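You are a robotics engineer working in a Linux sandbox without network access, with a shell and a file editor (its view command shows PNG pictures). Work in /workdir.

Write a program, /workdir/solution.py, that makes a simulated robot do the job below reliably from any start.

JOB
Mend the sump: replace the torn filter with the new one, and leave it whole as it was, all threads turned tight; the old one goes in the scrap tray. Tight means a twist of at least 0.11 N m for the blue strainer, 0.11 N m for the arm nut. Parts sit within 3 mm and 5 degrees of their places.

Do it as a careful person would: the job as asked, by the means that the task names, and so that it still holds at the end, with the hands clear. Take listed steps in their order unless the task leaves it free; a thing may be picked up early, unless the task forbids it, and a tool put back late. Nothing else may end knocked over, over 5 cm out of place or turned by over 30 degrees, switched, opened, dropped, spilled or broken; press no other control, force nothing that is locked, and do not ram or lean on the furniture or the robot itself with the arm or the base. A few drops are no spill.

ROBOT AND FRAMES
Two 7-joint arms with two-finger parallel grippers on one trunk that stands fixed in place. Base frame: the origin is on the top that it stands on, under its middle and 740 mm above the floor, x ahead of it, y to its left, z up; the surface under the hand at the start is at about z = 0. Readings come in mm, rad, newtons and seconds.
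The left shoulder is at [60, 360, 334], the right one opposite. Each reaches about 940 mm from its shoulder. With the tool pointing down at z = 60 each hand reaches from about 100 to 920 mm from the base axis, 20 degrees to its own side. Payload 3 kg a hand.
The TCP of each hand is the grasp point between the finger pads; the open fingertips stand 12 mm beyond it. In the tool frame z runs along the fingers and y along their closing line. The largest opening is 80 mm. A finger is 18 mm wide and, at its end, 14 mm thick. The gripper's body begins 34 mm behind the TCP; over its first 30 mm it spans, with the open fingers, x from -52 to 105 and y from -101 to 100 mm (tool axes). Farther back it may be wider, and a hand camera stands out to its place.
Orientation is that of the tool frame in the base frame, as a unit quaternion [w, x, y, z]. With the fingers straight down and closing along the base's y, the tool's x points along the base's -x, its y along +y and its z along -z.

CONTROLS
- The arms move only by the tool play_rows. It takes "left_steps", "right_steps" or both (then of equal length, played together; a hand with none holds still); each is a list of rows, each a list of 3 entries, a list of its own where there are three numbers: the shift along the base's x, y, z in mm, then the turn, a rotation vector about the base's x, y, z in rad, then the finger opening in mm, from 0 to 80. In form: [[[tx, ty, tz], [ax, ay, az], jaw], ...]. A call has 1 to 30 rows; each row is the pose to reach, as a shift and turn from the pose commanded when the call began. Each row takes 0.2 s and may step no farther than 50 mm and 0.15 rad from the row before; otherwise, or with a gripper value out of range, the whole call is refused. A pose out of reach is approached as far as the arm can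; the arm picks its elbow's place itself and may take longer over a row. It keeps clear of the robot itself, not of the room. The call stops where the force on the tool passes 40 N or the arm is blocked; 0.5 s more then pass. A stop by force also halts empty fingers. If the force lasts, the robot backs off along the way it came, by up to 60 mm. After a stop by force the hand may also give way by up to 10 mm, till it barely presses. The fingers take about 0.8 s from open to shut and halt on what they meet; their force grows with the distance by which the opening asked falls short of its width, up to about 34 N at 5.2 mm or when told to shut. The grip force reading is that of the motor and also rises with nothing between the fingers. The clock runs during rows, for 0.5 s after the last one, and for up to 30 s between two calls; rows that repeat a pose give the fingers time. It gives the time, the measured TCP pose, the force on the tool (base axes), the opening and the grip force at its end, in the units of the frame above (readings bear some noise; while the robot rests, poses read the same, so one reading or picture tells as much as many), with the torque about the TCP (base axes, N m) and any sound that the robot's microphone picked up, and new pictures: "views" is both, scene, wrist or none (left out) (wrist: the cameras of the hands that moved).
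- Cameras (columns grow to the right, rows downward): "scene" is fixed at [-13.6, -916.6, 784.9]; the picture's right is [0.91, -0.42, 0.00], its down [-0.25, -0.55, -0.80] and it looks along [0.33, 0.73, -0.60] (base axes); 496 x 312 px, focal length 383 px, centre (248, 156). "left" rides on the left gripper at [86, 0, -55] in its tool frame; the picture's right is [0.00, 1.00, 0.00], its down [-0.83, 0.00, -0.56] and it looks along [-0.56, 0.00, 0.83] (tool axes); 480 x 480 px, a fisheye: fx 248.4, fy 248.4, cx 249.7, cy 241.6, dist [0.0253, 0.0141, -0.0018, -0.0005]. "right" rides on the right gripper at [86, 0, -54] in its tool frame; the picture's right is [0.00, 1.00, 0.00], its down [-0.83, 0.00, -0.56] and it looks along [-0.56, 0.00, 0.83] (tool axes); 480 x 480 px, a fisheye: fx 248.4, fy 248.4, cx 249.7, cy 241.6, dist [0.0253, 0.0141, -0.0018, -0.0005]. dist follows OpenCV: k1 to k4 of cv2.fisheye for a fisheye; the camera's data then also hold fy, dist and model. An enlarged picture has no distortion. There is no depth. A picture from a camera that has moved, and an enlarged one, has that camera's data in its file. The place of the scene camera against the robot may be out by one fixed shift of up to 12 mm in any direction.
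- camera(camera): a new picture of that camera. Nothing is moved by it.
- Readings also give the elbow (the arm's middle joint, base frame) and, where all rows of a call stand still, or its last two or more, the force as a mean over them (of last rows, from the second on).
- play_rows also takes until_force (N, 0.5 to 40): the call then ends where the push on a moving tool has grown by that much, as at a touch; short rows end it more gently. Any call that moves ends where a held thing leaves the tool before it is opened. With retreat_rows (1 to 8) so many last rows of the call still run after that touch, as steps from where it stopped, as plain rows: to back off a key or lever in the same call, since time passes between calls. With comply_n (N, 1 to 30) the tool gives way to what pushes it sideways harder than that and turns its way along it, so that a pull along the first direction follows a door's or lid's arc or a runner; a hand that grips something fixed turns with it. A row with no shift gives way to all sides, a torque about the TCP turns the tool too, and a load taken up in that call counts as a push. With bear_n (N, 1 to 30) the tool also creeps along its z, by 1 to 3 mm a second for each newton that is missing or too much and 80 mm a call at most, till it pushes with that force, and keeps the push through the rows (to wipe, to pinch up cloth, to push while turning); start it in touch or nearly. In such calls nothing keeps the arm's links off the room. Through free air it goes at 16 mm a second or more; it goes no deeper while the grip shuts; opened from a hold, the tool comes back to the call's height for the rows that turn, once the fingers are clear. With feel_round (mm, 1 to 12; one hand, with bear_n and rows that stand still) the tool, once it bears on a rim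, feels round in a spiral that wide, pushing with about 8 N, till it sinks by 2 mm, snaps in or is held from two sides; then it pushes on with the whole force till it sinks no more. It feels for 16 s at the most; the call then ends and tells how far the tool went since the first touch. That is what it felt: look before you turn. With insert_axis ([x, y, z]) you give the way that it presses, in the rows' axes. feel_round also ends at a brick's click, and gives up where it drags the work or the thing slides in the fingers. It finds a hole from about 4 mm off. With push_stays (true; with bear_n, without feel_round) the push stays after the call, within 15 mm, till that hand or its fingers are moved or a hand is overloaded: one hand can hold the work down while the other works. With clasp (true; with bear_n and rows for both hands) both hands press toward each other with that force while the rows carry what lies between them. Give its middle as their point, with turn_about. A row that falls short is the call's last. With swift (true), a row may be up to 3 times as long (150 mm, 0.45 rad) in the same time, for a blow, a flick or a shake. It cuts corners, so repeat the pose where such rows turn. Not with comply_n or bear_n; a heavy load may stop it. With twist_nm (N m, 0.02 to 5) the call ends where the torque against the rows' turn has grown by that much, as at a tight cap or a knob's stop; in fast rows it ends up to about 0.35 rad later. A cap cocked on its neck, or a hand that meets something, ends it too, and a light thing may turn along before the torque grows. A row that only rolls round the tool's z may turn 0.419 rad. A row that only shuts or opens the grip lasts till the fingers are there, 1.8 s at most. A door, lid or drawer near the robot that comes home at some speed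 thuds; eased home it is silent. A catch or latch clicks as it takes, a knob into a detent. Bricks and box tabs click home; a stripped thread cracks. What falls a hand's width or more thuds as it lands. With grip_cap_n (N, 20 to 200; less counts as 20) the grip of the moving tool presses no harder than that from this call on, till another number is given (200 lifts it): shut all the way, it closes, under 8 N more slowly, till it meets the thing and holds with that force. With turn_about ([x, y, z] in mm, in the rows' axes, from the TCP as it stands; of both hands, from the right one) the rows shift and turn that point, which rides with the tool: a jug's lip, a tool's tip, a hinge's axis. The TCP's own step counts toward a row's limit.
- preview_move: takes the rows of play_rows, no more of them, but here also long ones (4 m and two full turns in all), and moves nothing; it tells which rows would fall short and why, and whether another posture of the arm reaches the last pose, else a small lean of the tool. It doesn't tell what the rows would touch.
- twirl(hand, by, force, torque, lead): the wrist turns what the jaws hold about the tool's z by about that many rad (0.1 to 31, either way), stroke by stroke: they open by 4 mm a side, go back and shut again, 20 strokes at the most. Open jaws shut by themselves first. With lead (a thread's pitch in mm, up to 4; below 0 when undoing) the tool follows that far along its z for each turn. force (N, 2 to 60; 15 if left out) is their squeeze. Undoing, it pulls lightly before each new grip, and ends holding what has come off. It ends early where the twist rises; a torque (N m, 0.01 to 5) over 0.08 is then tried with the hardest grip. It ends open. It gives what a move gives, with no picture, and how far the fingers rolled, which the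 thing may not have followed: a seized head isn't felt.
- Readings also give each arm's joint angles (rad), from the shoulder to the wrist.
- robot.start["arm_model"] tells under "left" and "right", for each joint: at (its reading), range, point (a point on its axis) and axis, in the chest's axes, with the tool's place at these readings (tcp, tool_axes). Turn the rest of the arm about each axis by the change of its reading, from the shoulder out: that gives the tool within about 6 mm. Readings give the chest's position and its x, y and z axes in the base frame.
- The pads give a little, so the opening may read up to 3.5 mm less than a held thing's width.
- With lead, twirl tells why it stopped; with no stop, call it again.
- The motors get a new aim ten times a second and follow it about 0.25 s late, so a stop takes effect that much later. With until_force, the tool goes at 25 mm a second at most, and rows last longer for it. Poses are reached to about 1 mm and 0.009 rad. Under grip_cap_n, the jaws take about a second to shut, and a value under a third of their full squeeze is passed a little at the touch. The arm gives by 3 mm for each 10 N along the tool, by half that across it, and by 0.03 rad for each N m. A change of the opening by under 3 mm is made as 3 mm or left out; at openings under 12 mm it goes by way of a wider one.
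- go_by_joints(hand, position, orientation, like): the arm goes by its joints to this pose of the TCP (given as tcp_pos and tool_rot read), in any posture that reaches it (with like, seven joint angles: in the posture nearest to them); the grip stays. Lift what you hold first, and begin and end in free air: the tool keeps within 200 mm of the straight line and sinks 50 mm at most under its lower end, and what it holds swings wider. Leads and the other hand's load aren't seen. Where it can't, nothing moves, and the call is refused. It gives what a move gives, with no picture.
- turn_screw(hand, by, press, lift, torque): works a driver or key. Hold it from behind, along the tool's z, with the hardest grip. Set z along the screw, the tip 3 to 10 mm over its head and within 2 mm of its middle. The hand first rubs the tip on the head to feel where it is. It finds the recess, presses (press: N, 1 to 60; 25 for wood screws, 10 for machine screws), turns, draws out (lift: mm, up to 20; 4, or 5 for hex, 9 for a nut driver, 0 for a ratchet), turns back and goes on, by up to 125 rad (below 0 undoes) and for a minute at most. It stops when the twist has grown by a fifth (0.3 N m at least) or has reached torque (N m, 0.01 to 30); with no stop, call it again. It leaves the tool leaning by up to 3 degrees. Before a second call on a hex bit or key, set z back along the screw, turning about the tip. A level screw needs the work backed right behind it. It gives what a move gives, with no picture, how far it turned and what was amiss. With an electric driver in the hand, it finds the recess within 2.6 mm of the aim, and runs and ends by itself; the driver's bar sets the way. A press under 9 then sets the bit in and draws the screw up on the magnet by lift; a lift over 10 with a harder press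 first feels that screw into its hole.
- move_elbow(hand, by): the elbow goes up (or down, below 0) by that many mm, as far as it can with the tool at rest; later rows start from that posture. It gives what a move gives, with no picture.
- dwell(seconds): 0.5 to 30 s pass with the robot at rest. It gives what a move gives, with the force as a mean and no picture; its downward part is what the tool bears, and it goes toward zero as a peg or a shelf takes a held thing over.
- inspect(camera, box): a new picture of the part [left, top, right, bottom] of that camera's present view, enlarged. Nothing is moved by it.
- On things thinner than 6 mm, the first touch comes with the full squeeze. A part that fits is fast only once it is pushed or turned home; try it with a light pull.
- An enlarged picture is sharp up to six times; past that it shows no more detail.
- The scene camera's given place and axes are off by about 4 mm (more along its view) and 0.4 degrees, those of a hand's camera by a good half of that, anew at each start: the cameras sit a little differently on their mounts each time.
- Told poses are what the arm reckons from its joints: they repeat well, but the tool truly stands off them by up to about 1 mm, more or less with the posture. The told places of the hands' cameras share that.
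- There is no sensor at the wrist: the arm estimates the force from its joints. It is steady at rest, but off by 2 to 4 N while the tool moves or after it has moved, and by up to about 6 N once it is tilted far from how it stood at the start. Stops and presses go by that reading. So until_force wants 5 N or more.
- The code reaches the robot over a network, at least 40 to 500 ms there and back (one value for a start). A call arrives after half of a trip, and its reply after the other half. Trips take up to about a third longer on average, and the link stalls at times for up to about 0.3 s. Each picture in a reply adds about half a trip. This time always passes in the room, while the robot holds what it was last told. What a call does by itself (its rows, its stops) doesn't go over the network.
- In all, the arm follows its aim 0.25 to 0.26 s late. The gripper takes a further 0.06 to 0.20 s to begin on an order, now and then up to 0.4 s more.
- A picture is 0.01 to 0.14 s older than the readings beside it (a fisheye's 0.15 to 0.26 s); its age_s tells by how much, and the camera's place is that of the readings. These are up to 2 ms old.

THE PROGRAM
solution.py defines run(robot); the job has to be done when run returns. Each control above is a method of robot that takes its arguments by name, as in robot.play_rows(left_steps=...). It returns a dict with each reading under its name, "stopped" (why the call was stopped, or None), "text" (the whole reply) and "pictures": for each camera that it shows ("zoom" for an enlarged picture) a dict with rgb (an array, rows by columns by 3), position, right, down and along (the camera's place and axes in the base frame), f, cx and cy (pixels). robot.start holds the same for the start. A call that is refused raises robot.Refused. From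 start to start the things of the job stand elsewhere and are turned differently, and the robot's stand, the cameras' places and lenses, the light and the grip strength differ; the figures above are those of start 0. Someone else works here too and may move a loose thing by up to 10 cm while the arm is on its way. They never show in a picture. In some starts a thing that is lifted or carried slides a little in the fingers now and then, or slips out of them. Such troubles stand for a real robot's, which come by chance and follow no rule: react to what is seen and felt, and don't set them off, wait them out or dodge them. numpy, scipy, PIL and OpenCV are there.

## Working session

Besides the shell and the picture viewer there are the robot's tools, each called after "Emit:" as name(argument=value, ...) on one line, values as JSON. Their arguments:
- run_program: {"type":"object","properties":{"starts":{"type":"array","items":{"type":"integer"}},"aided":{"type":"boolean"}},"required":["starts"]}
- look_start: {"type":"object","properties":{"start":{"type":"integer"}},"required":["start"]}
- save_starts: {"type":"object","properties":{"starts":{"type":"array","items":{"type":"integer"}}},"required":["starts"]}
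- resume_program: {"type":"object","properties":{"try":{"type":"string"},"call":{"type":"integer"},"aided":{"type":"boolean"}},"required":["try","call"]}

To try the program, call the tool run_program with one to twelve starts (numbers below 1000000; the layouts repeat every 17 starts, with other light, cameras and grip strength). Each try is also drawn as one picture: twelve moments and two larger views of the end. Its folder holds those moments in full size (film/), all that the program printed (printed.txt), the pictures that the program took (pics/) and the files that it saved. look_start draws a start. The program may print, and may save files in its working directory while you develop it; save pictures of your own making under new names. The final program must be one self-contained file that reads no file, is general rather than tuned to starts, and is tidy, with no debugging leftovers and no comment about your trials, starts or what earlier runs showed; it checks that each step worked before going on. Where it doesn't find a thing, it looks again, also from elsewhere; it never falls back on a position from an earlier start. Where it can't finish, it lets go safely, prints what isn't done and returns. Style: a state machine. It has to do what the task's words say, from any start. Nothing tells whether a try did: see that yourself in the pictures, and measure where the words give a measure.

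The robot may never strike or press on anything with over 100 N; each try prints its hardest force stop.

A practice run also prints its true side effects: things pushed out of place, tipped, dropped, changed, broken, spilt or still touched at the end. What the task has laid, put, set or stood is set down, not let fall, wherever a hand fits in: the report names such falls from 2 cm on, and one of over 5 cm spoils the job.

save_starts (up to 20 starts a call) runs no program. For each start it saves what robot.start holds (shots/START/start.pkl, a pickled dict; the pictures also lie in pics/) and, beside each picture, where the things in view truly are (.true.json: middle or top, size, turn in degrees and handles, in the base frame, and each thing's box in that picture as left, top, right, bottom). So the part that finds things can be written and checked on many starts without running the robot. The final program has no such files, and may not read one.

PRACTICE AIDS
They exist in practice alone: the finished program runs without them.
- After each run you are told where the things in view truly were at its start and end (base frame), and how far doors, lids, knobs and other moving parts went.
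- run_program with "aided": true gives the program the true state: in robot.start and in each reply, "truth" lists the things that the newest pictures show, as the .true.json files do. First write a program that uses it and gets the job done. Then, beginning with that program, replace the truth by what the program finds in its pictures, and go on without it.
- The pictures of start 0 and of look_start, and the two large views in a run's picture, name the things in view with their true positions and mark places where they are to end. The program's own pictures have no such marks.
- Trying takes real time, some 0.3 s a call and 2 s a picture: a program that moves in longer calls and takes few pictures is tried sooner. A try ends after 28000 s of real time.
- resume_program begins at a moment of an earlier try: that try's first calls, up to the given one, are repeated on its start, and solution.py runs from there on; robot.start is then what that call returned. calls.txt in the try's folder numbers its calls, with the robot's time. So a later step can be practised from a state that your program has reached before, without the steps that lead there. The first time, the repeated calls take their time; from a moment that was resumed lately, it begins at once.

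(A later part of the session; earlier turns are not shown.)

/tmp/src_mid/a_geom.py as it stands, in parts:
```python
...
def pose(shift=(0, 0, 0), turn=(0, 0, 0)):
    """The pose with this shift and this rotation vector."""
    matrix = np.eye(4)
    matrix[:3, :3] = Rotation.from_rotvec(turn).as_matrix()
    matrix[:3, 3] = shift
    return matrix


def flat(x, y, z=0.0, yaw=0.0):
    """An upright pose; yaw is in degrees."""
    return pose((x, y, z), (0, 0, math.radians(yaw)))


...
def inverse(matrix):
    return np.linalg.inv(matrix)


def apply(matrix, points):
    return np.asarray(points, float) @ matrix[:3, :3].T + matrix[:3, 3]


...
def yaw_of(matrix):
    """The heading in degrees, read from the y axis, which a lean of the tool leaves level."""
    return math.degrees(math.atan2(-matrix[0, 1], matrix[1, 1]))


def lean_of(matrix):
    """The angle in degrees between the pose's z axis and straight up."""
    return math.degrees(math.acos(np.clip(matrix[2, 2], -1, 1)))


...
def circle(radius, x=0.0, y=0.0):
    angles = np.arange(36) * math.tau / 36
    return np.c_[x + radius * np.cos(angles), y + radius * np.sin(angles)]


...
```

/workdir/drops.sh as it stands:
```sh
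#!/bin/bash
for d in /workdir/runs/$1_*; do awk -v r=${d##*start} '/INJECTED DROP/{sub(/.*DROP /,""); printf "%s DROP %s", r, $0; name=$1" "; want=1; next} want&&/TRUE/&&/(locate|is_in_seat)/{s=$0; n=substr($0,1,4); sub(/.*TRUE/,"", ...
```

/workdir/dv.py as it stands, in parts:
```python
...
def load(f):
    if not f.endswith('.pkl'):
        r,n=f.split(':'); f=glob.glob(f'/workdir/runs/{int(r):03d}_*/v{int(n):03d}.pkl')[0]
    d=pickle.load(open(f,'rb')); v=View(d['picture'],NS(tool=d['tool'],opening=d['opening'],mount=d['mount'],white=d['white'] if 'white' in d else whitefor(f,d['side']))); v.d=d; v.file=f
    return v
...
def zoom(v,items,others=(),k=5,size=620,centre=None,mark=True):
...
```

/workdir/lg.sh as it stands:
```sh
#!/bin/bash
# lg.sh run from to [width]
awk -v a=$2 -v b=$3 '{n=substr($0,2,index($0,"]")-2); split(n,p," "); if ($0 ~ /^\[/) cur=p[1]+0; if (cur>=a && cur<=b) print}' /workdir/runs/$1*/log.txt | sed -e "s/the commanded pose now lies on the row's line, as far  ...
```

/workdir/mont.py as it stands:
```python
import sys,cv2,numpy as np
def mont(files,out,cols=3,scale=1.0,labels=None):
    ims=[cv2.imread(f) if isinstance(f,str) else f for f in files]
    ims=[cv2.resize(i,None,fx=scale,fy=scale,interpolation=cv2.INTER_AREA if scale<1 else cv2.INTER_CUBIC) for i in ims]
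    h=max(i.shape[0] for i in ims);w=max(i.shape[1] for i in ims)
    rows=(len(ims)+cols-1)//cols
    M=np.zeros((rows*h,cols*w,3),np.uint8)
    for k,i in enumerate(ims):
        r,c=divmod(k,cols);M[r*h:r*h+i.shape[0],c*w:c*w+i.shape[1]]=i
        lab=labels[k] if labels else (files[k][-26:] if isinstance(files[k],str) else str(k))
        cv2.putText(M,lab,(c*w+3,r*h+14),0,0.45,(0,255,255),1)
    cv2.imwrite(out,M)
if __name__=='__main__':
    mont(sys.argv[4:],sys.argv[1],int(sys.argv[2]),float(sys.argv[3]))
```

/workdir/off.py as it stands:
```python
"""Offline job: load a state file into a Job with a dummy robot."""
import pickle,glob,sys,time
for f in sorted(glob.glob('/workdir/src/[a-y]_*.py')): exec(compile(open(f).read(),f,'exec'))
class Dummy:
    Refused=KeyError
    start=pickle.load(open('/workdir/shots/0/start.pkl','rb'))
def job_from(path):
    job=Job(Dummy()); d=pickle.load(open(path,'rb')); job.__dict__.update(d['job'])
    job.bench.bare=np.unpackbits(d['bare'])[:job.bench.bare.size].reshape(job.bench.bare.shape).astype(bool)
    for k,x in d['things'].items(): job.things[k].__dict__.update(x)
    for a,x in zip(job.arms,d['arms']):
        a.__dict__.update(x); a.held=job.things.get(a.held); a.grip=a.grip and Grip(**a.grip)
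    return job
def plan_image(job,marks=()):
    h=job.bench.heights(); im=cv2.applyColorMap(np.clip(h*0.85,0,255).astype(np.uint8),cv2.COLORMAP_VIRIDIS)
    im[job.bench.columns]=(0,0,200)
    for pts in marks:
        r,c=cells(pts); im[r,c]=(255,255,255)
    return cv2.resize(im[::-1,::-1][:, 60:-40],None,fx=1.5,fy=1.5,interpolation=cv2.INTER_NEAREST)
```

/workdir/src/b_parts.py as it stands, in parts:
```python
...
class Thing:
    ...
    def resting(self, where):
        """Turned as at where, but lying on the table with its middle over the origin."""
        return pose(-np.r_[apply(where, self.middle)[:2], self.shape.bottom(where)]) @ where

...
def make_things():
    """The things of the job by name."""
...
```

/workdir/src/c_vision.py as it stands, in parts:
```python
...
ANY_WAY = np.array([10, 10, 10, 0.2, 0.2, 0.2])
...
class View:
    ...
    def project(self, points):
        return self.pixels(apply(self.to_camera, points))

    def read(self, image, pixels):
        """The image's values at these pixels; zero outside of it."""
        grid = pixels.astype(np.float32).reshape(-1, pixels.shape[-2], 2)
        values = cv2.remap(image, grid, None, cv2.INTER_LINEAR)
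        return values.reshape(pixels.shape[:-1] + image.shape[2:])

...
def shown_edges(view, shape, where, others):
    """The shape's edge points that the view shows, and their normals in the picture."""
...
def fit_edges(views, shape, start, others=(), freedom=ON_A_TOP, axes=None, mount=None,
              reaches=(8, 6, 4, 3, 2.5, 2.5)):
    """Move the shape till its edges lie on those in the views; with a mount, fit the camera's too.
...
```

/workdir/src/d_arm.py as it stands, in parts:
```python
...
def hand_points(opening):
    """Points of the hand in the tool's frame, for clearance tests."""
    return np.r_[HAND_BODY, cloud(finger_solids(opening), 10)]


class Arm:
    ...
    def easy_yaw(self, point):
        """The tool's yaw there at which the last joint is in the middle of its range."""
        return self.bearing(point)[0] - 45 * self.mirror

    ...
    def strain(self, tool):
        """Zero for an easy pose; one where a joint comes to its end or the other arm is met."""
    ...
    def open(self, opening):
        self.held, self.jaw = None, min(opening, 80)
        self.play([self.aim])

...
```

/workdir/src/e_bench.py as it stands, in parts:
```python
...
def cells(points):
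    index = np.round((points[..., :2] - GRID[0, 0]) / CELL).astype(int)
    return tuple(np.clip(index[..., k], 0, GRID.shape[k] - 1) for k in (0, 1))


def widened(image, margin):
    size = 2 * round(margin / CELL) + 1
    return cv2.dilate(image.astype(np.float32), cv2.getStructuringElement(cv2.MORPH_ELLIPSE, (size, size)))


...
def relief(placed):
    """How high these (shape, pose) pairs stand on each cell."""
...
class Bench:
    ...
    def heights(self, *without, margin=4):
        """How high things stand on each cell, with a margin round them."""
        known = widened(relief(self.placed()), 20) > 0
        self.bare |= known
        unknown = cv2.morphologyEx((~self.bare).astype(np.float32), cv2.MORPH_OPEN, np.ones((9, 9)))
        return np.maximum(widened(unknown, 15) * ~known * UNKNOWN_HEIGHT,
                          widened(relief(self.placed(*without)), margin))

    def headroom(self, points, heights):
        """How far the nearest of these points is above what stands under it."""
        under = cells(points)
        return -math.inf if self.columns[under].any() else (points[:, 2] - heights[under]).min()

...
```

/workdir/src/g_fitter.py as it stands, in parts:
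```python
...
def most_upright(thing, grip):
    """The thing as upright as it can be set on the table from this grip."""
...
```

View /tmp/m.png

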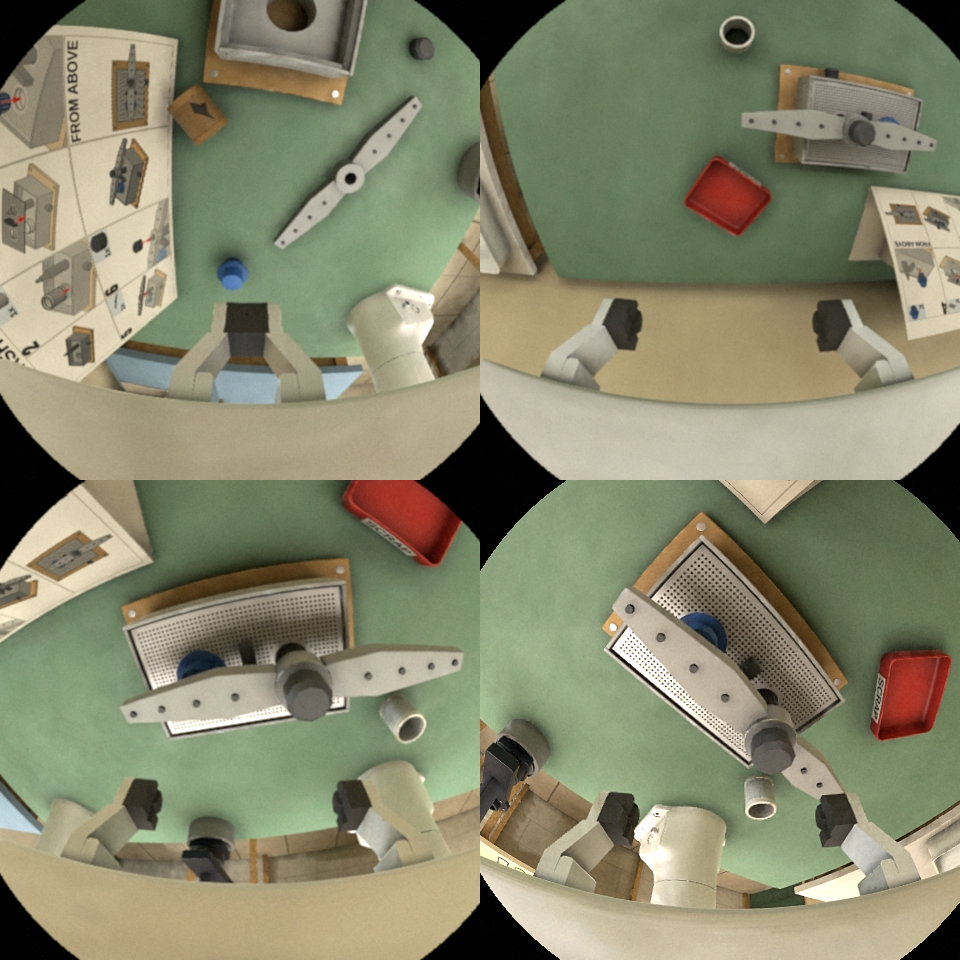

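```bash
cd /workdir && cat > t5.py <<'E'
from off import *
j=job_from('runs/029_start58/state300.pkl'); th=j.things['filter']; a=j.arms[1]
rest=most_upright(th,a.grip); h=widened(j.bench.heights(th),12)
for p in ((250,200),(200,100),(300,250)):
    where=flat(*p)@rest; tool=where@inverse(a.grip.pose)
    easy = (a.easy_yaw(where[:3, 3]) - yaw_of(tool)) * np.sign(where[2, 2])
    print(p,[ (int(y),round(a.strain(t),1),round(j.bench.headroom(apply(t,hand_points(a.grip.opening)),h))) for y in easy+np.arange(-120,121,30) for t in [where@flat(0,0,0,y)@inverse(a.grip.pose)]])
E
python3 t5.py; python3 - <<'E'
from dv import *
import glob
ims=[]
for f in sorted(glob.glob('runs/029_start54/v0*.pkl'))[:1]+['runs/029_start54/v254.pkl']:
    v=load(f); t=v.d['truth']['sump leaflet']; print(t)
    W=flat(*t['centre'][:2],0,t['yaw']+90)
    im=cv2.resize(v.picture['rgb'][:,:,::-1],None,fx=2,fy=2)
    for r,c in ((0,(0,0,255)),(35,(0,255,255)),(70,(255,0,0))):
        for y in (-210,210):
            pts=np.r_[np.linspace((-96.5,y,0),(r,y,265),30),np.linspace((r,y,265),(96.5,y,0),30)]
            for u in v.project(apply(W,pts))*2: cv2.circle(im,tuple(np.round(u).astype(int)),1,c,-1)
    ims.append(im[300:900,600:] if not ims else im[:600,:360])
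cv2.imwrite('/tmp/m.png',np.hstack(ims))
E
```

```text
Traceback (most recent call last):
  File "/workdir/t5.py", line 7, in <module>
    print(p,[ (int(y),round(a.strain(t),1),round(j.bench.headroom(apply(t,hand_points(a.grip.opening)),h))) for y in easy+np.arange(-120,121,30) for t in [where@flat(0,0,0,y)@inverse(a.grip.pose)]])
                                           ~~~~~^^^^^^^^^^^^^^^^^^^^^^^^^^^^^^^^^^^^^^^^^^^^^^^^^^^^^^^^^^
OverflowError: cannot convert float infinity to integer
Traceback (most recent call last):
  File "<stdin>", line 5, in <module>
KeyError: 'sump leaflet'
```

View /tmp/m.png

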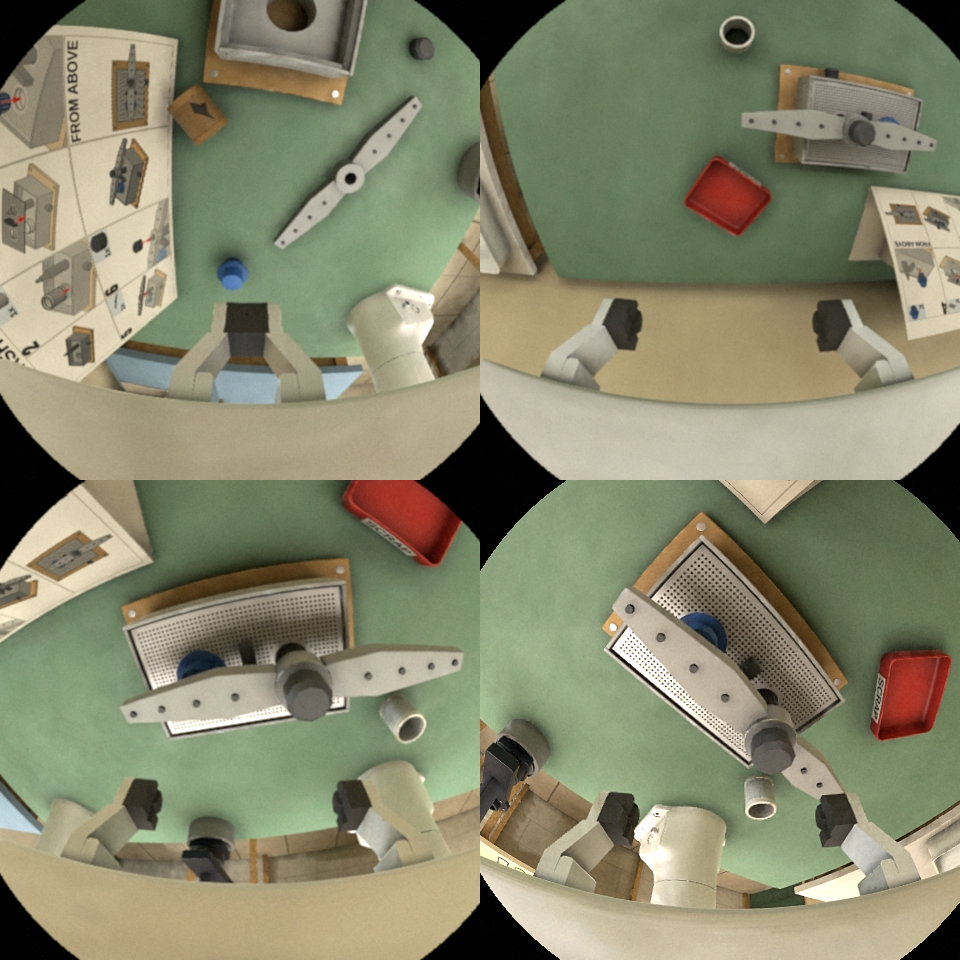

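```bash
cd /workdir && sed -i 's/round(j.bench.headroom(apply(t,hand_points(a.grip.opening)),h))/"%.0f"%(j.bench.headroom(apply(t,hand_points(a.grip.opening)),h))/' t5.py && python3 t5.py; python3 - <<'E'
from dv import *
import glob
ims=[]
for f in sorted(glob.glob('runs/029_start54/v0*.pkl'))[:1]+['runs/029_start54/v254.pkl']:
    v=load(f); t=dict(centre=[586,138],yaw=-90)
    W=flat(*t['centre'][:2],0,t['yaw']+90)
    im=cv2.resize(v.picture['rgb'][:,:,::-1],None,fx=2,fy=2)
    for r,c in ((0,(0,0,255)),(35,(0,255,255)),(70,(255,0,0))):
        for y in (-210,210):
            pts=np.r_[np.linspace((-96.5,y,0),(r,y,265),30),np.linspace((r,y,265),(96.5,y,0),30)]
            for u in v.project(apply(W,pts))*2: cv2.circle(im,tuple(np.round(u).astype(int)),1,c,-1)
    ims.append(im[300:800,600:] if not ims else im[:500,:400])
cv2.imwrite('/tmp/m.png',np.hstack(ims))
E
```

```text
(250, 200) [(-35, np.float64(0.8), '0'), (-5, np.float64(1.2), '3'), (24, np.float64(1.1), '-inf'), (54, np.float64(1.1), '-inf'), (84, np.float64(1.1), '-7'), (114, np.float64(0.6), '-12'), (144, 0.1, '-139'), (174, 0.1, '-150'), (204, 0.6, '-104')]
(200, 100) [(-13, 0.6, '-inf'), (16, np.float64(0.9), '2'), (46, np.float64(0.8), '-89'), (76, np.float64(0.8), '-7'), (106, np.float64(0.7), '-11'), (136, np.float64(0.2), '-30'), (166, 0.1, '-31'), (196, 0.1, '-37'), (226, 0.6, '-28')]
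(300, 250) [(-50, np.float64(0.6), '-2'), (-20, np.float64(1.1), '2'), (9, np.float64(1.0), '-inf'), (39, np.float64(1.0), '-inf'), (69, np.float64(1.0), '-5'), (99, np.float64(0.5), '-252'), (129, 0.1, '-228'), (159, 0.1, '-294'), (189, 0.6, '-286')]
```

View /tmp/m.png

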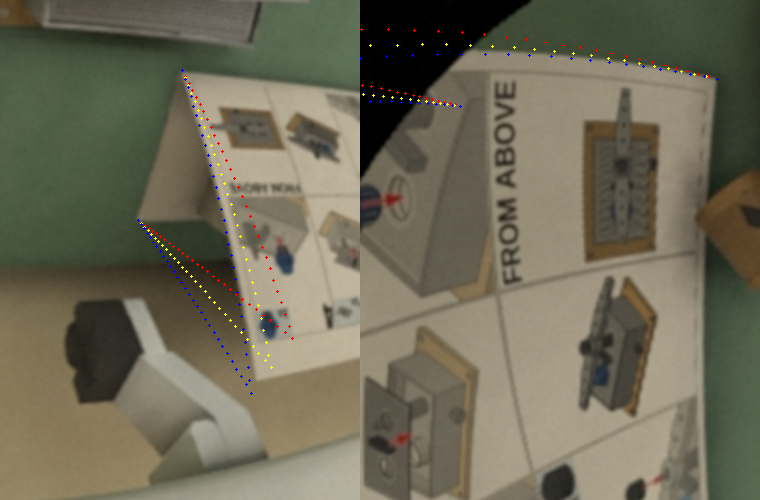

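```bash
cd /workdir && ./drops.sh 029 | cut -c1-150; ls runs/029_start47/v23*.pkl runs/029_start47/v24*.pkl runs/029_start58/v26*.pkl; grep -n "photo\|STATE\|INJ" runs/029_start47/log.txt | sed -n '/232/,$p' | head -12 | cut -c1-150; grep -n "photo\|STATE\|slipped" runs/027_start48/log.txt | sed -n '/slipped/,$p' | head -12 | cut -c1-150
```

```text
46 DROP arm nut (470.5 -229.9 -0.2 y-100.0 l0.1) => [147 [369.0, 191.0, 11.0] y20.0 t0 [0.0, 21.0]
46 DROP spray arm (488.8 -390.1 21.0 y-45.0 l0.1) => [167 [493.0, -394.0, 11.0] y-146.0 t0 [0.0, 22.0]
46 DROP blue strainer (389.2 -268.5 41.0 y-107.2 l0.3) => [204 [395.0, -238.0, 23.0] y144.0 t67 [-19.0, 65.0]
47 DROP blue strainer (210.0 -9.0 5.9 y-112.7 l0.1) => [196 [410.0, 351.0, 25.0] y178.0 t0 [0.0, 50.0]
47 DROP torn filter (368.9 -160.3 193.3 y-90.2 l0.3) => [235 [368.0, -159.0, 61.0] y-80.0 t128 [21.0, 102.0]
50 DROP arm nut (309.1 170.4 -0.9 y110.0 l0.1) => [150 [170.0, 110.0, 11.0] y-106.0 t0 [0.0, 21.0]
50 DROP filter (430.3 -249.2 73.5 y-103.6 l0.2) => [316 [468.0, -231.0, 24.0] y99.0 t90 [-5.0, 53.0]
50 DROP filter (489.7 -210.2 0.2 y64.1 l0.1) => [366 [611.0, -289.0, 29.0] y126.0 t180 [0.0, 57.0]
51 DROP spray arm (230.4 170.3 61.3 y89.9 l0.0) => [160 [229.0, 174.0, 11.0] y3.0 t0 [0.0, 22.0]
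51 DROP arm nut (320.1 -94.6 162.4 y-179.7 l0.4) => [446 [320.0, -95.0, 158.0] y8.0 t0 [147.0, 168.0]
52 DROP torn filter (468.7 -356.7 73.3 y45.5 l0.1) => [268 [470.0, -356.0, 33.0] y-139.0 t0 [4.0, 61.0]
52 DROP blue strainer (369.6 -59.2 81.1 y-45.0 l0.2) => [368 [370.0, -60.0, 75.0] y180.0 t0 [50.0, 100.0]
53 DROP steel screen (377.4 -118.5 163.1 y-3.0 l0.3) => [216 [369.0, -101.0, 81.0] y-90.0 t0 [70.0, 91.0]
53 DROP torn filter (263.6 -429.9 73.2 y-18.9 l0.1) => [280 [238.0, -437.0, 28.0] y92.0 t90 [-5.0, 62.0]
53 DROP filter (309.8 110.4 -0.2 y-134.8 l0.1) => [312 [191.0, -211.0, 29.0] y-20.0 t0 [0.0, 57.0]
54 DROP torn filter (389.0 70.2 189.5 y37.6 l0.2) => [254 [455.0, 19.0, 24.0] y-137.0 t90 [-10.0, 58.0]
55 DROP blue strainer (318.6 -9.3 77.5 y-45.0 l0.0) => [348 [320.0, -10.0, 75.0] y-180.0 t0 [50.0, 100.0]
55 DROP blue strainer (320.1 -9.2 52.7 y-135.1 l0.2) => [383 [320.0, -10.0, 74.0] y180.0 t0 [49.0, 99.0]
56 DROP blue strainer (389.7 269.8 73.0 y-30.4 l0.3) => [204 [425.0, 397.0, 23.0] y-51.0 t67 [-18.0, 64.0]
56 DROP torn filter (298.4 -422.7 73.0 y30.3 l0.2) => [283 [294.0, -420.0, 33.0] y-83.0 t0 [4.0, 61.0]
56 DROP steel screen (319.2 -51.4 152.9 y0.1 l0.2) => [337 [320.0, -50.0, 81.0] y-90.0 t0 [70.0, 91.0]
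58 DROP torn filter (481.9 -492.5 15.3 y27.8 l0.2) => [263 [508.0, -463.0, 39.0] y177.0 t61 [-4.0, 81.0]
58 DROP filter (371.3 29.5 21.0 y96.3 l0.2) => [284 [363.0, 80.0, 24.0] y-171.0 t90 [-4.0, 52.0]
59 DROP spray arm (570.5 -270.0 117.7 y-14.7 l0.1) => [158 [573.0, -273.0, 11.0] y-108.0 t0 [0.0, 22.0]
59 DROP steel screen (318.7 -49.9 116.9 y0.2 l0.1) => [318 [320.0, -50.0, 81.0] y-90.0 t0 [70.0, 91.0]
runs/029_start47/v235.pkl
runs/029_start47/v238.pkl
runs/029_start58/v263.pkl
runs/029_start58/v266.pkl
runs/029_start58/v269.pkl
259:[232  455.9] STATE RECOVER 
260:[232  455.9] STATE FIND torn filter
262:[235  458.3]   photo find<work<work
267:[238  464.9]   photo find<work<work
271:[238  464.9] STATE SCRAP torn filter
279:[244  476.4] STATE RECOVER 
282:[246  480.9] STATE SCRAP torn filter
288:[250  486.9] STATE RECOVER 
291:[252  491.8] STATE SCRAP torn filter
297:[256  497.3] STATE RECOVER 
300:[258  501.8] STATE SCRAP torn filter
306:[262  507.7] STATE RECOVER 
166:[149  226.0] PRINT Trouble: the spray arm slipped in the left hand.
167:[149  226.0] STATE RECOVER 
169:[150  229.0] STATE FIND spray arm
171:[153  231.1]   photo find<work<work
173:[153  231.1] STATE TAKE_OFF blue strainer
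200:[178  267.4]   photo check_grip<set_down<put_aside blue strainer believed (289.5 90.6 73.0 y-94.5 l0.3) TRUE [290.0, 90.0, 93.0] y130.0 t0 [68.0, 
208:[186  279.3]   photo sight<set_down<put_aside
212:[186  279.3] STATE TAKE_OFF steel screen
225:[199  308.5]   photo check_grip<set_down<put_aside steel screen believed (529.9 -410.3 72.9 y-14.9 l0.1) TRUE [530.0, -411.0, 84.0] y-105.0 t0 [73
233:[207  320.8]   photo sight<set_down<put_aside
237:[207  320.8] STATE SCRAP torn filter
249:[220  349.3]   photo check_grip<set_down<fetch torn filter believed (310.1 -29.9 72.7 y-102.4 l0.1) TRUE [310.0, -30.0, 101.0] y-103.0 t0 [72.0, 1ls: cannot access 'runs/029_start47/v24*.pkl': No such file or directory
```

```bash
cd /workdir && cat > perch.py <<'E'
def edge_field(view, others):
    """The picture's edges as the cosine and sine of twice their normals' angle, less those of known things."""
    across, down = (cv2.Sobel(view.log, -1, *order, scale=1 / 8) for order in ((1, 0), (0, 1)))
    xx, yy, xy = (across ** 2).mean(-1), (down ** 2).mean(-1), (across * down).mean(-1)
    usable = view.usable.copy()
    for shape, where in others:
        for pixel in shown_edges(view, shape, where, [other for other in others if other[1] is not where])[1]:
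            cv2.circle(usable, np.round(pixel).astype(int), 3, 0.3, -1)
    field = np.dstack([xx - yy, 2 * xy]) * (usable * view.usable / (xx + yy + 0.025 ** 2))[..., None]
    return cv2.GaussianBlur(field, (0, 0), BLUR)

BLUR=3
def perches(views, thing, others, near, span=130, tries=300, count=24):
    """Poses, however askew, in which the thing would lie on the others with its edges about on those in the views."""
    fields, heights = [edge_field(view, others) for view in views], relief(others)
    axis = np.arange(-span, span + 1, 6.0)
    places = np.stack(np.meshgrid(near[0] + axis, near[1] + axis, [0.0]), -1).reshape(-1, 1, 3)
    random, found = np.random.default_rng(), []
    for k in range(tries):
        askew = pose(turn=random.normal(0, 0.35, 3))
        turned = thing.resting(flat(0, 0, 0, random.uniform(0, 360)) @ askew @ thing.rests[k % len(thing.rests)])
        body = apply(turned, random.permutation(thing.cloud)[:100])
        top = (heights[cells(places + body)] - body[:, 2]).max(1)
        shifts = np.concatenate([places + np.maximum(top - sunk, 0)[:, None, None] * [0, 0, 1] for sunk in (2, 16)])
        scores = 0
        for view, field in zip(views, fields):
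            points, _, normals = shown_edges(view, thing.shape, pose(np.r_[near[:2], 40]) @ turned, ())
            step = 1 + len(points) // 50
            twice = np.c_[normals[:, 0] ** 2 - normals[:, 1] ** 2, 2 * normals[:, 0] * normals[:, 1]][::step]
            scores = scores + (view.read(field, view.project(shifts + apply(turned, points[::step]))) * twice).sum(-1).mean(-1)
        found.append((scores.max(), pose(shifts[np.argmax(scores), 0]) @ turned))
    return sorted(found, key=lambda entry: -entry[0])[:count]
E
cat > t6.py <<'E'
from dv import *
for f in ['d_arm','e_bench']: exec(open(f'/workdir/src/{f}.py').read())
exec(open('perch.py').read())
things=make_things()
for name,fs in (('torn filter',['29_start47/v235','29_start47/v238']),('torn filter',['29_start58/v263','29_start58/v266'])):
    views=[load(f'runs/0{f}.pkl') for f in fs]; d=views[0].d; th=things[name]
    others=[(things[k].shape,p) for k,p in d['poses'].items() if p is not None and k!=name]
    print(d['truth'][name]['centre'],d['truth'][name]['tilt'],[v.d['who'] for v in views]); t0=time.time()
    ps=perches(views,th,others,d['last'][name][:3,3]); print(time.time()-t0)
    out=[]
    for s,w in ps:
        w2,sh,_=fit_edges(views,th.shape,w,others,ANY_WAY)
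        out.append((sh,w2)); print('%.2f'%s,apply(w,th.middle).round(),round(lean_of(w)),'->','%.2f'%sh,apply(w2,th.middle).round(),round(lean_of(w2)),[len(shown_edges(v,th.shape,w2,others)[0]) for v in views])
    w=max(out,key=lambda e:e[0])[1]; print(time.time()-t0)
    cv2.imwrite(f'/tmp/p{fs[0][8:10]}.png',np.hstack([zoom(v,[(th.shape,w)],others,k=3,size=400) for v in views]))
cv2.imwrite('/tmp/m.png',np.vstack([cv2.imread(f'/tmp/p{k}.png') for k in (47,58)]))
E
python3 t6.py 2>&1 | awk 'NR<=14 || (NR>=27 && NR<=40)'
```

```text
[368.0, -159.0, 61.0] 128 ['find', 'find']
10.24193787574768
0.74 [ 365. -158.   67.] 129 -> 0.86 [ 367. -159.   60.] 128 [157, 159]
0.64 [ 365. -158.   69.] 57 -> 0.86 [ 367. -159.   60.] 52 [157, 160]
0.58 [ 365. -158.   71.] 41 -> 0.71 [ 367. -160.   59.] 48 [153, 153]
0.58 [ 365. -158.   68.] 64 -> 0.56 [ 367. -158.   64.] 65 [168, 172]
0.58 [ 365. -158.   71.] 38 -> 0.77 [ 367. -159.   59.] 51 [154, 153]
0.57 [ 365. -158.   67.] 124 -> 0.86 [ 367. -159.   60.] 128 [157, 159]
0.57 [ 353. -158.   66.] 12 -> 0.49 [ 357. -161.   65.] 23 [135, 96]
0.56 [ 365. -158.   66.] 69 -> 0.54 [ 365. -159.   60.] 65 [164, 167]
0.56 [ 353. -158.   68.] 17 -> 0.52 [ 356. -161.   68.] 24 [146, 117]
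0.55 [ 365. -152.   80.] 69 -> 0.53 [ 366. -156.   67.] 66 [172, 171]
0.55 [ 371. -158.   63.] 68 -> 0.85 [ 367. -159.   60.] 52 [157, 159]
0.54 [ 365. -158.   70.] 35 -> 0.58 [ 368. -158.   64.] 43 [157, 157]
11.53908085823059
[508.0, -463.0, 39.0] 61 ['find', 'sight']
Traceback (most recent call last):
  File "/workdir/t6.py", line 9, in <module>
    ps=perches(views,th,others,d['last'][name][:3,3]); print(time.time()-t0)
  File "<string>", line 30, in perches
  File "<string>", line 71, in read
ValueError: cannot reshape array of size 0 into shape (0,2)
```

View /tmp/m.png

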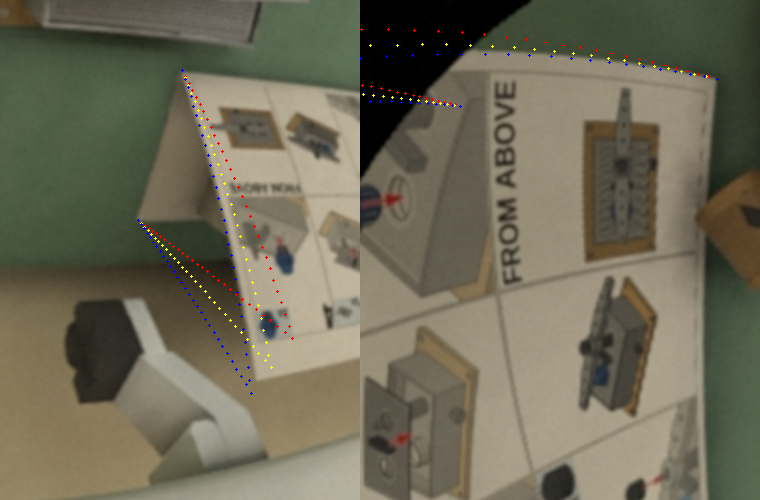

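```bash
cd /workdir && ./lg.sh 029_start55 348 383 170 | sed 's/ J \[[^]]*\]//' | grep -v "^\[3[45][0-9].*locate"; ./lg.sh 029_start56 219 231 190 | sed 's/ J \[[^]]*\]//'
```

```text
[348 581.1] photo find<work<work
[348 581.1] is_in_seat [.,blue strainer:None] -> True 0.0s TRUE [320.0,-10.0,75.0] y-180.0 t0 [50.0,100.0]
[348 581.1] STATE PUT_IN blue strainer
[348 581.1] plan [blue strainer:(319.3 -9.7 50.2 y-0.1 l0.0),(319.3 -9.7 47.0 y-0.1 l0.0),True] -> [<left (319.3 -9.7 95.2 y-135.1 l0.0) 0.02>,None] 0.0s
[350 583.9] play l 8 (319.3 -10.2 139.6 y-135.0 l0.3) F [-1.53,0.69,1.81] Tz -0.03 o 53.1 
[351 584.8] play l 2 (319.2 -9.1 119.9 y-135.0 l0.3) F [-1.1,1.2,-1.4] Tz 0.08 o 53.1 
[352 587.5] play l 10 {uf: 7.0} (319.5 -9.6 94.8 y-135.0 l0.3) F [-2.0,0.7,-0.9] Tz 0.03 o 53.1 
[353 589.4] play l 2 (319.6 -9.8 94.7 y-135.0 l0.3) F [-1.88,0.8,-0.66] Tz 0.05 o 32.3 
[354 590.9] play l 5 (319.6 -9.3 95.1 y-45.9 l0.1) F [-1.8,0.9,1.0] Tz -0.48 o 32.3 
[355 592.4] play l 5 {uf: 9} (319.9 -9.4 95.1 y-45.5 l0.1) F [-1.7,1.6,0.3] Tz -0.04 o 32.3 ["row 4: FORCE; "]
[356 593.4] play l 2 (319.9 -9.4 95.0 y-45.0 l0.1) F [-1.6,1.5,0.4] Tz -0.03 o 32.3 
[357 594.4] play l 1 (319.9 -9.5 95.0 y-45.0 l0.1) F [-1.39,1.26,0.25] Tz -0.03 o 45.5 
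[358 596.0] play l 5 (319.5 -9.7 94.7 y-135.5 l0.3) F [-2.7,1.5,0.6] Tz 0.08 o 45.5 
[359 597.0] play l 2 (319.4 -9.8 94.8 y-135.1 l0.3) F [-2.7,1.45,0.67] Tz 0.07 o 45.5 
[360 598.4] play l 2 (319.4 -9.8 94.8 y-135.1 l0.3) F [-2.7,1.48,0.7] Tz 0.08 o 32.3 
[361 599.9] play l 5 (319.9 -9.9 94.8 y-44.9 l0.3) F [-1.3,1.4,-0.2] Tz 0.05 o 32.3 
[362 601.5] play l 5 {uf: 9} (319.8 -9.5 102.8 y-45.2 l0.2) F [-1.0,0.8,0.1] Tz 0.07 o 32.3 
[362 601.5] unscrew [left] -> None 0.0s
[363 605.7] play l 18 {uf: 20} (319.5 -9.0 168.5 y-45.2 l0.1) F [-0.7,1.0,-0.3] Tz 0.02 o 32.3 
[363 605.7] fetch [blue strainer:None,(319.3 -9.7 47.0 y-0.1 l0.0)] -> left 0.2s
[365 607.1] play l 3 (318.8 -9.3 132.0 y-45.2 l0.1) F [-1.68,-0.88,-0.46] Tz 0.08 o 32.3 
[366 607.1] photo check_grip<line_up<insert blue strainer believed (318.8 -9.4 87.0 y-45.2 l0.1) TRUE [319.0,-9.0,112.0] y-86.0 t0 [87.0,137.0]
[366 607.1] seen_in_hand [(317.4 -8.7 86.6 y-45.2 l0.1),0.77]
[366 607.1] fit_sump [[.],(319.2 -49.7 0.0 y-0.1 l0.0),[[.,(317.4 -8.7 86.6 y-45.2 l0.1)]]] -> [(319.2 -49.3 0.3 y-0.2 l0.4),0.80,None] 0.1s
[366 607.1] line_up [left,(0.0 40.0 50.2 y-45.0 l0.0)] -> (320.4 -9.6 95.6 y-45.1 l180.0) 0.3s
[367 608.5] play l 2 (320.5 -8.9 131.8 y-45.2 l0.1) F [-1.0,0.0,0.5] Tz 0.0 o 32.3 
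[368 610.1] play l 5 {uf: 7.0} (320.6 -9.4 122.4 y-45.2 l0.1) F [-1.2,0.7,0.2] Tz -0.04 o 32.3 
[369 613.0] play l 12 {uf: 7.0} (320.3 -10.0 95.0 y-45.2 l0.1) F [-1.1,-1.1,0.0] Tz 0.04 o 32.3 ["row 11: FORCE; "]
[369 613.0] insert [left] -> None 0.4s
[370 615.8] play l 11 {'twist_nm': 0.35} (319.5 -10.1 94.2 y-135.1 l0.2) F [-1.9,-0.5,0.2] Tz 0.03 o 32.3 
[371 617.4] feel l 3 {uf: 9} (319.5 -10.5 98.1 y-135.1 l0.2) F [-2.1,0.0,-0.6] Tz -0.07 o 58.4 
[371 617.4] INJECTED DROP blue strainer (320.1 -9.2 52.7 y-135.1 l0.2)
[372 619.3] play l 2 (319.4 -10.3 97.9 y-135.2 l0.3) F [-4.05,0.68,0.03] Tz -0.08 o 32.3 
[372 619.3] PRINT Trouble: the blue strainer didn't take its thread.
[372 619.3] STATE RECOVER 
[373 620.5] play l 10 {uf: 20} (319.4 -10.2 97.9 y-135.1 l0.3) F [-3.0,0.9,0.4] Tz -0.06 o 32.3 ["row 3: FORCE; "]
[373 620.5] spot [blue strainer:None,(0.0 0.0 0.0 y-0.0 l0.0),[<left None inf>],[319.5 -10.5 97.9],[[ 510. -150. 0.]]] -> (350.0 -270.0 0.0 y-0.0 l0.0) 0.1s
[375 621.7] play l 20 (319.7 -9.6 105.3 y-135.0 l0.4) F [-3.7,4.4,14.1] Tz -0.01 o 32.0 ['row 2: the force on the tool passed its limit 
[375 621.7] PRINT Trouble: the left arm stopped on its way: row 2: the force on the tool passed its limit at 50 N (the readings are from after the stop); the commanded po
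[375 621.7] STATE RECOVER 
[376 623.4] play l 10 {uf: 20} (319.7 -9.5 105.3 y-135.1 l0.3) F [-0.8,-0.4,0.1] Tz -0.05 o 31.7 ["row 6: FORCE; "]
[376 623.4] spot [blue strainer:None,(0.0 0.0 0.0 y-0.0 l0.0),[<left None inf>],[319.7 -9.6 105.3],[[ 510. -150. 0.]]] -> (350.0 -270.0 0.0 y-0.0 l0.0) 0.1s
[378 624.7] play l 20 (319.9 -10.0 111.4 y-135.2 l0.4) F [-1.6,0.8,-1.0] Tz -0.04 o 8.6 ['row 3: the force on the tool passed its limit 
[379 627.3] after_slip r 0 {'seconds': 2} (-117.3 -740.6 449.9 y-114.9 l0.2) F [-0.94,0.36,-2.28] Tz 0.06 o 63.7 
[379 627.3] PRINT Trouble: the blue strainer slipped in the left hand.
[379 627.3] STATE RECOVER 
[380 630.3] play l 12 {uf: 12} (319.7 -9.6 142.5 y-135.1 l0.3) F [-1.8,0.0,-0.5] Tz -0.03 o 0.0 
[380 630.3] STATE FIND blue strainer
[382 632.7] play l 8 (320.1 -8.7 248.5 y-99.6 l0.3) F [-0.76,0.48,-0.52] Tz -0.02 o 0.0 
[383 632.7] photo find<work<work
[383 632.7] locate [.,blue strainer:None,[320.5 -9. 65.7],250,[]] -> False 0.0s TRUE [320.0,-10.0,74.0] y180.0 t0 [49.0,99.0]
[383 632.7] locate [.,blue strainer:None,[331.8 74.9 299.1],600,[]] -> False 0.1s TRUE [320.0,-10.0,74.0] y180.0 t0 [49.0,99.0]
[383 632.7] is_in_seat [.,blue strainer:None] -> True 0.0s TRUE [320.0,-10.0,74.0] y180.0 t0 [49.0,99.0]
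[383 632.7] STATE PUT_IN blue strainer
[383 632.7] plan [blue strainer:(319.3 -9.7 50.2 y-0.1 l0.0),(319.3 -9.7 47.0 y-0.1 l0.0),True] -> [<left (319.3 -9.7 95.2 y-135.1 l0.0) 0.02>,None] 0.0s
[219 424.1] photo find<work<work
[219 424.1] locate [.,steel screen:None,[319.7 -51.6 96.8],250,[]] -> False 0.2s TRUE [320.0,-51.0,81.0] y-90.0 t0 [70.0,91.0]
[219 424.1] locate [.,steel screen:None,[ 326.2 -136.1 303.4],600,[]] -> False 0.3s TRUE [320.0,-51.0,81.0] y-90.0 t0 [70.0,91.0]
[219 424.1] is_in_seat [.,steel screen:None] -> True 0.0s TRUE [320.0,-51.0,81.0] y-90.0 t0 [70.0,91.0]
[219 424.1] STATE TAKE_OFF steel screen
[219 424.1] plan [steel screen:(320.3 -50.6 70.0 y-0.0 l0.0),None,False] -> [<right (320.3 -53.6 87.5 y90.0 l0.0) 0.00>,None] 0.0s
[221 427.7] play r 6 (319.7 -54.4 131.8 y90.2 l0.3) F [-0.6,-0.2,-0.03] Tz 0.01 o 70.5 
[222 429.4] play r 4 (319.7 -54.4 110.6 y90.2 l0.3) F [0.5,0.6,0.0] Tz 0.07 o 70.5 
[223 432.2] play r 10 {uf: 7.0} (319.8 -54.2 87.3 y90.2 l0.3) F [0.0,0.7,0.0] Tz -0.01 o 70.5 
[224 433.9] play r 2 (319.7 -54.4 87.3 y90.2 l0.3) F [-0.13,0.53,0.53] Tz -0.05 o 49.6 
[225 439.1] play r 22 {uf: 20} (319.8 -54.3 169.1 y90.2 l0.3) F [-0.9,0.7,-1.6] Tz -0.2 o 49.3 
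[225 439.1] fetch [steel screen:None] -> right 0.1s
[225 439.1] spot [steel screen:None,(0.0 0.0 0.0 y-90.0 l0.0),[<right None inf>],[319.9 -54.2 169.5],[[ 510. -130. 0.]]] -> (530.0 -430.0 0.0 y-0.0 l0.0) 0.2s
[227 444.9] play r 21 (529.6 -432.9 90.1 y90.2 l0.3) F [-0.05,0.5,-0.62] Tz -0.05 o 49.3 
[228 444.9] photo check_grip<set_down<put_aside steel screen believed (529.7 -429.9 72.6 y0.2 l0.3) TRUE [530.0,-429.0,79.0] y-90.0 t1 [67.0,91.0]
[228 444.9] seen_in_hand [(529.4 -430.3 69.0 y0.2 l0.6),0.86]
[229 449.8] play r 23 {uf: 7.0} (529.5 -433.0 21.3 y90.2 l0.1) F [-0.1,-0.3,-0.4] Tz -0.1 o 49.6 ['row 16: the force on the tool passed its limit at 40 N (t
[230 451.0] play r 1 (529.4 -433.0 21.8 y90.2 l0.3) F [0.09,0.13,-0.38] Tz -0.15 o 62.3 
[231 452.5] play r 3 {uf: 5} (529.8 -433.0 17.7 y90.2 l0.3) F [-1.0,0.1,0.8] Tz -0.06 o 62.3 
```

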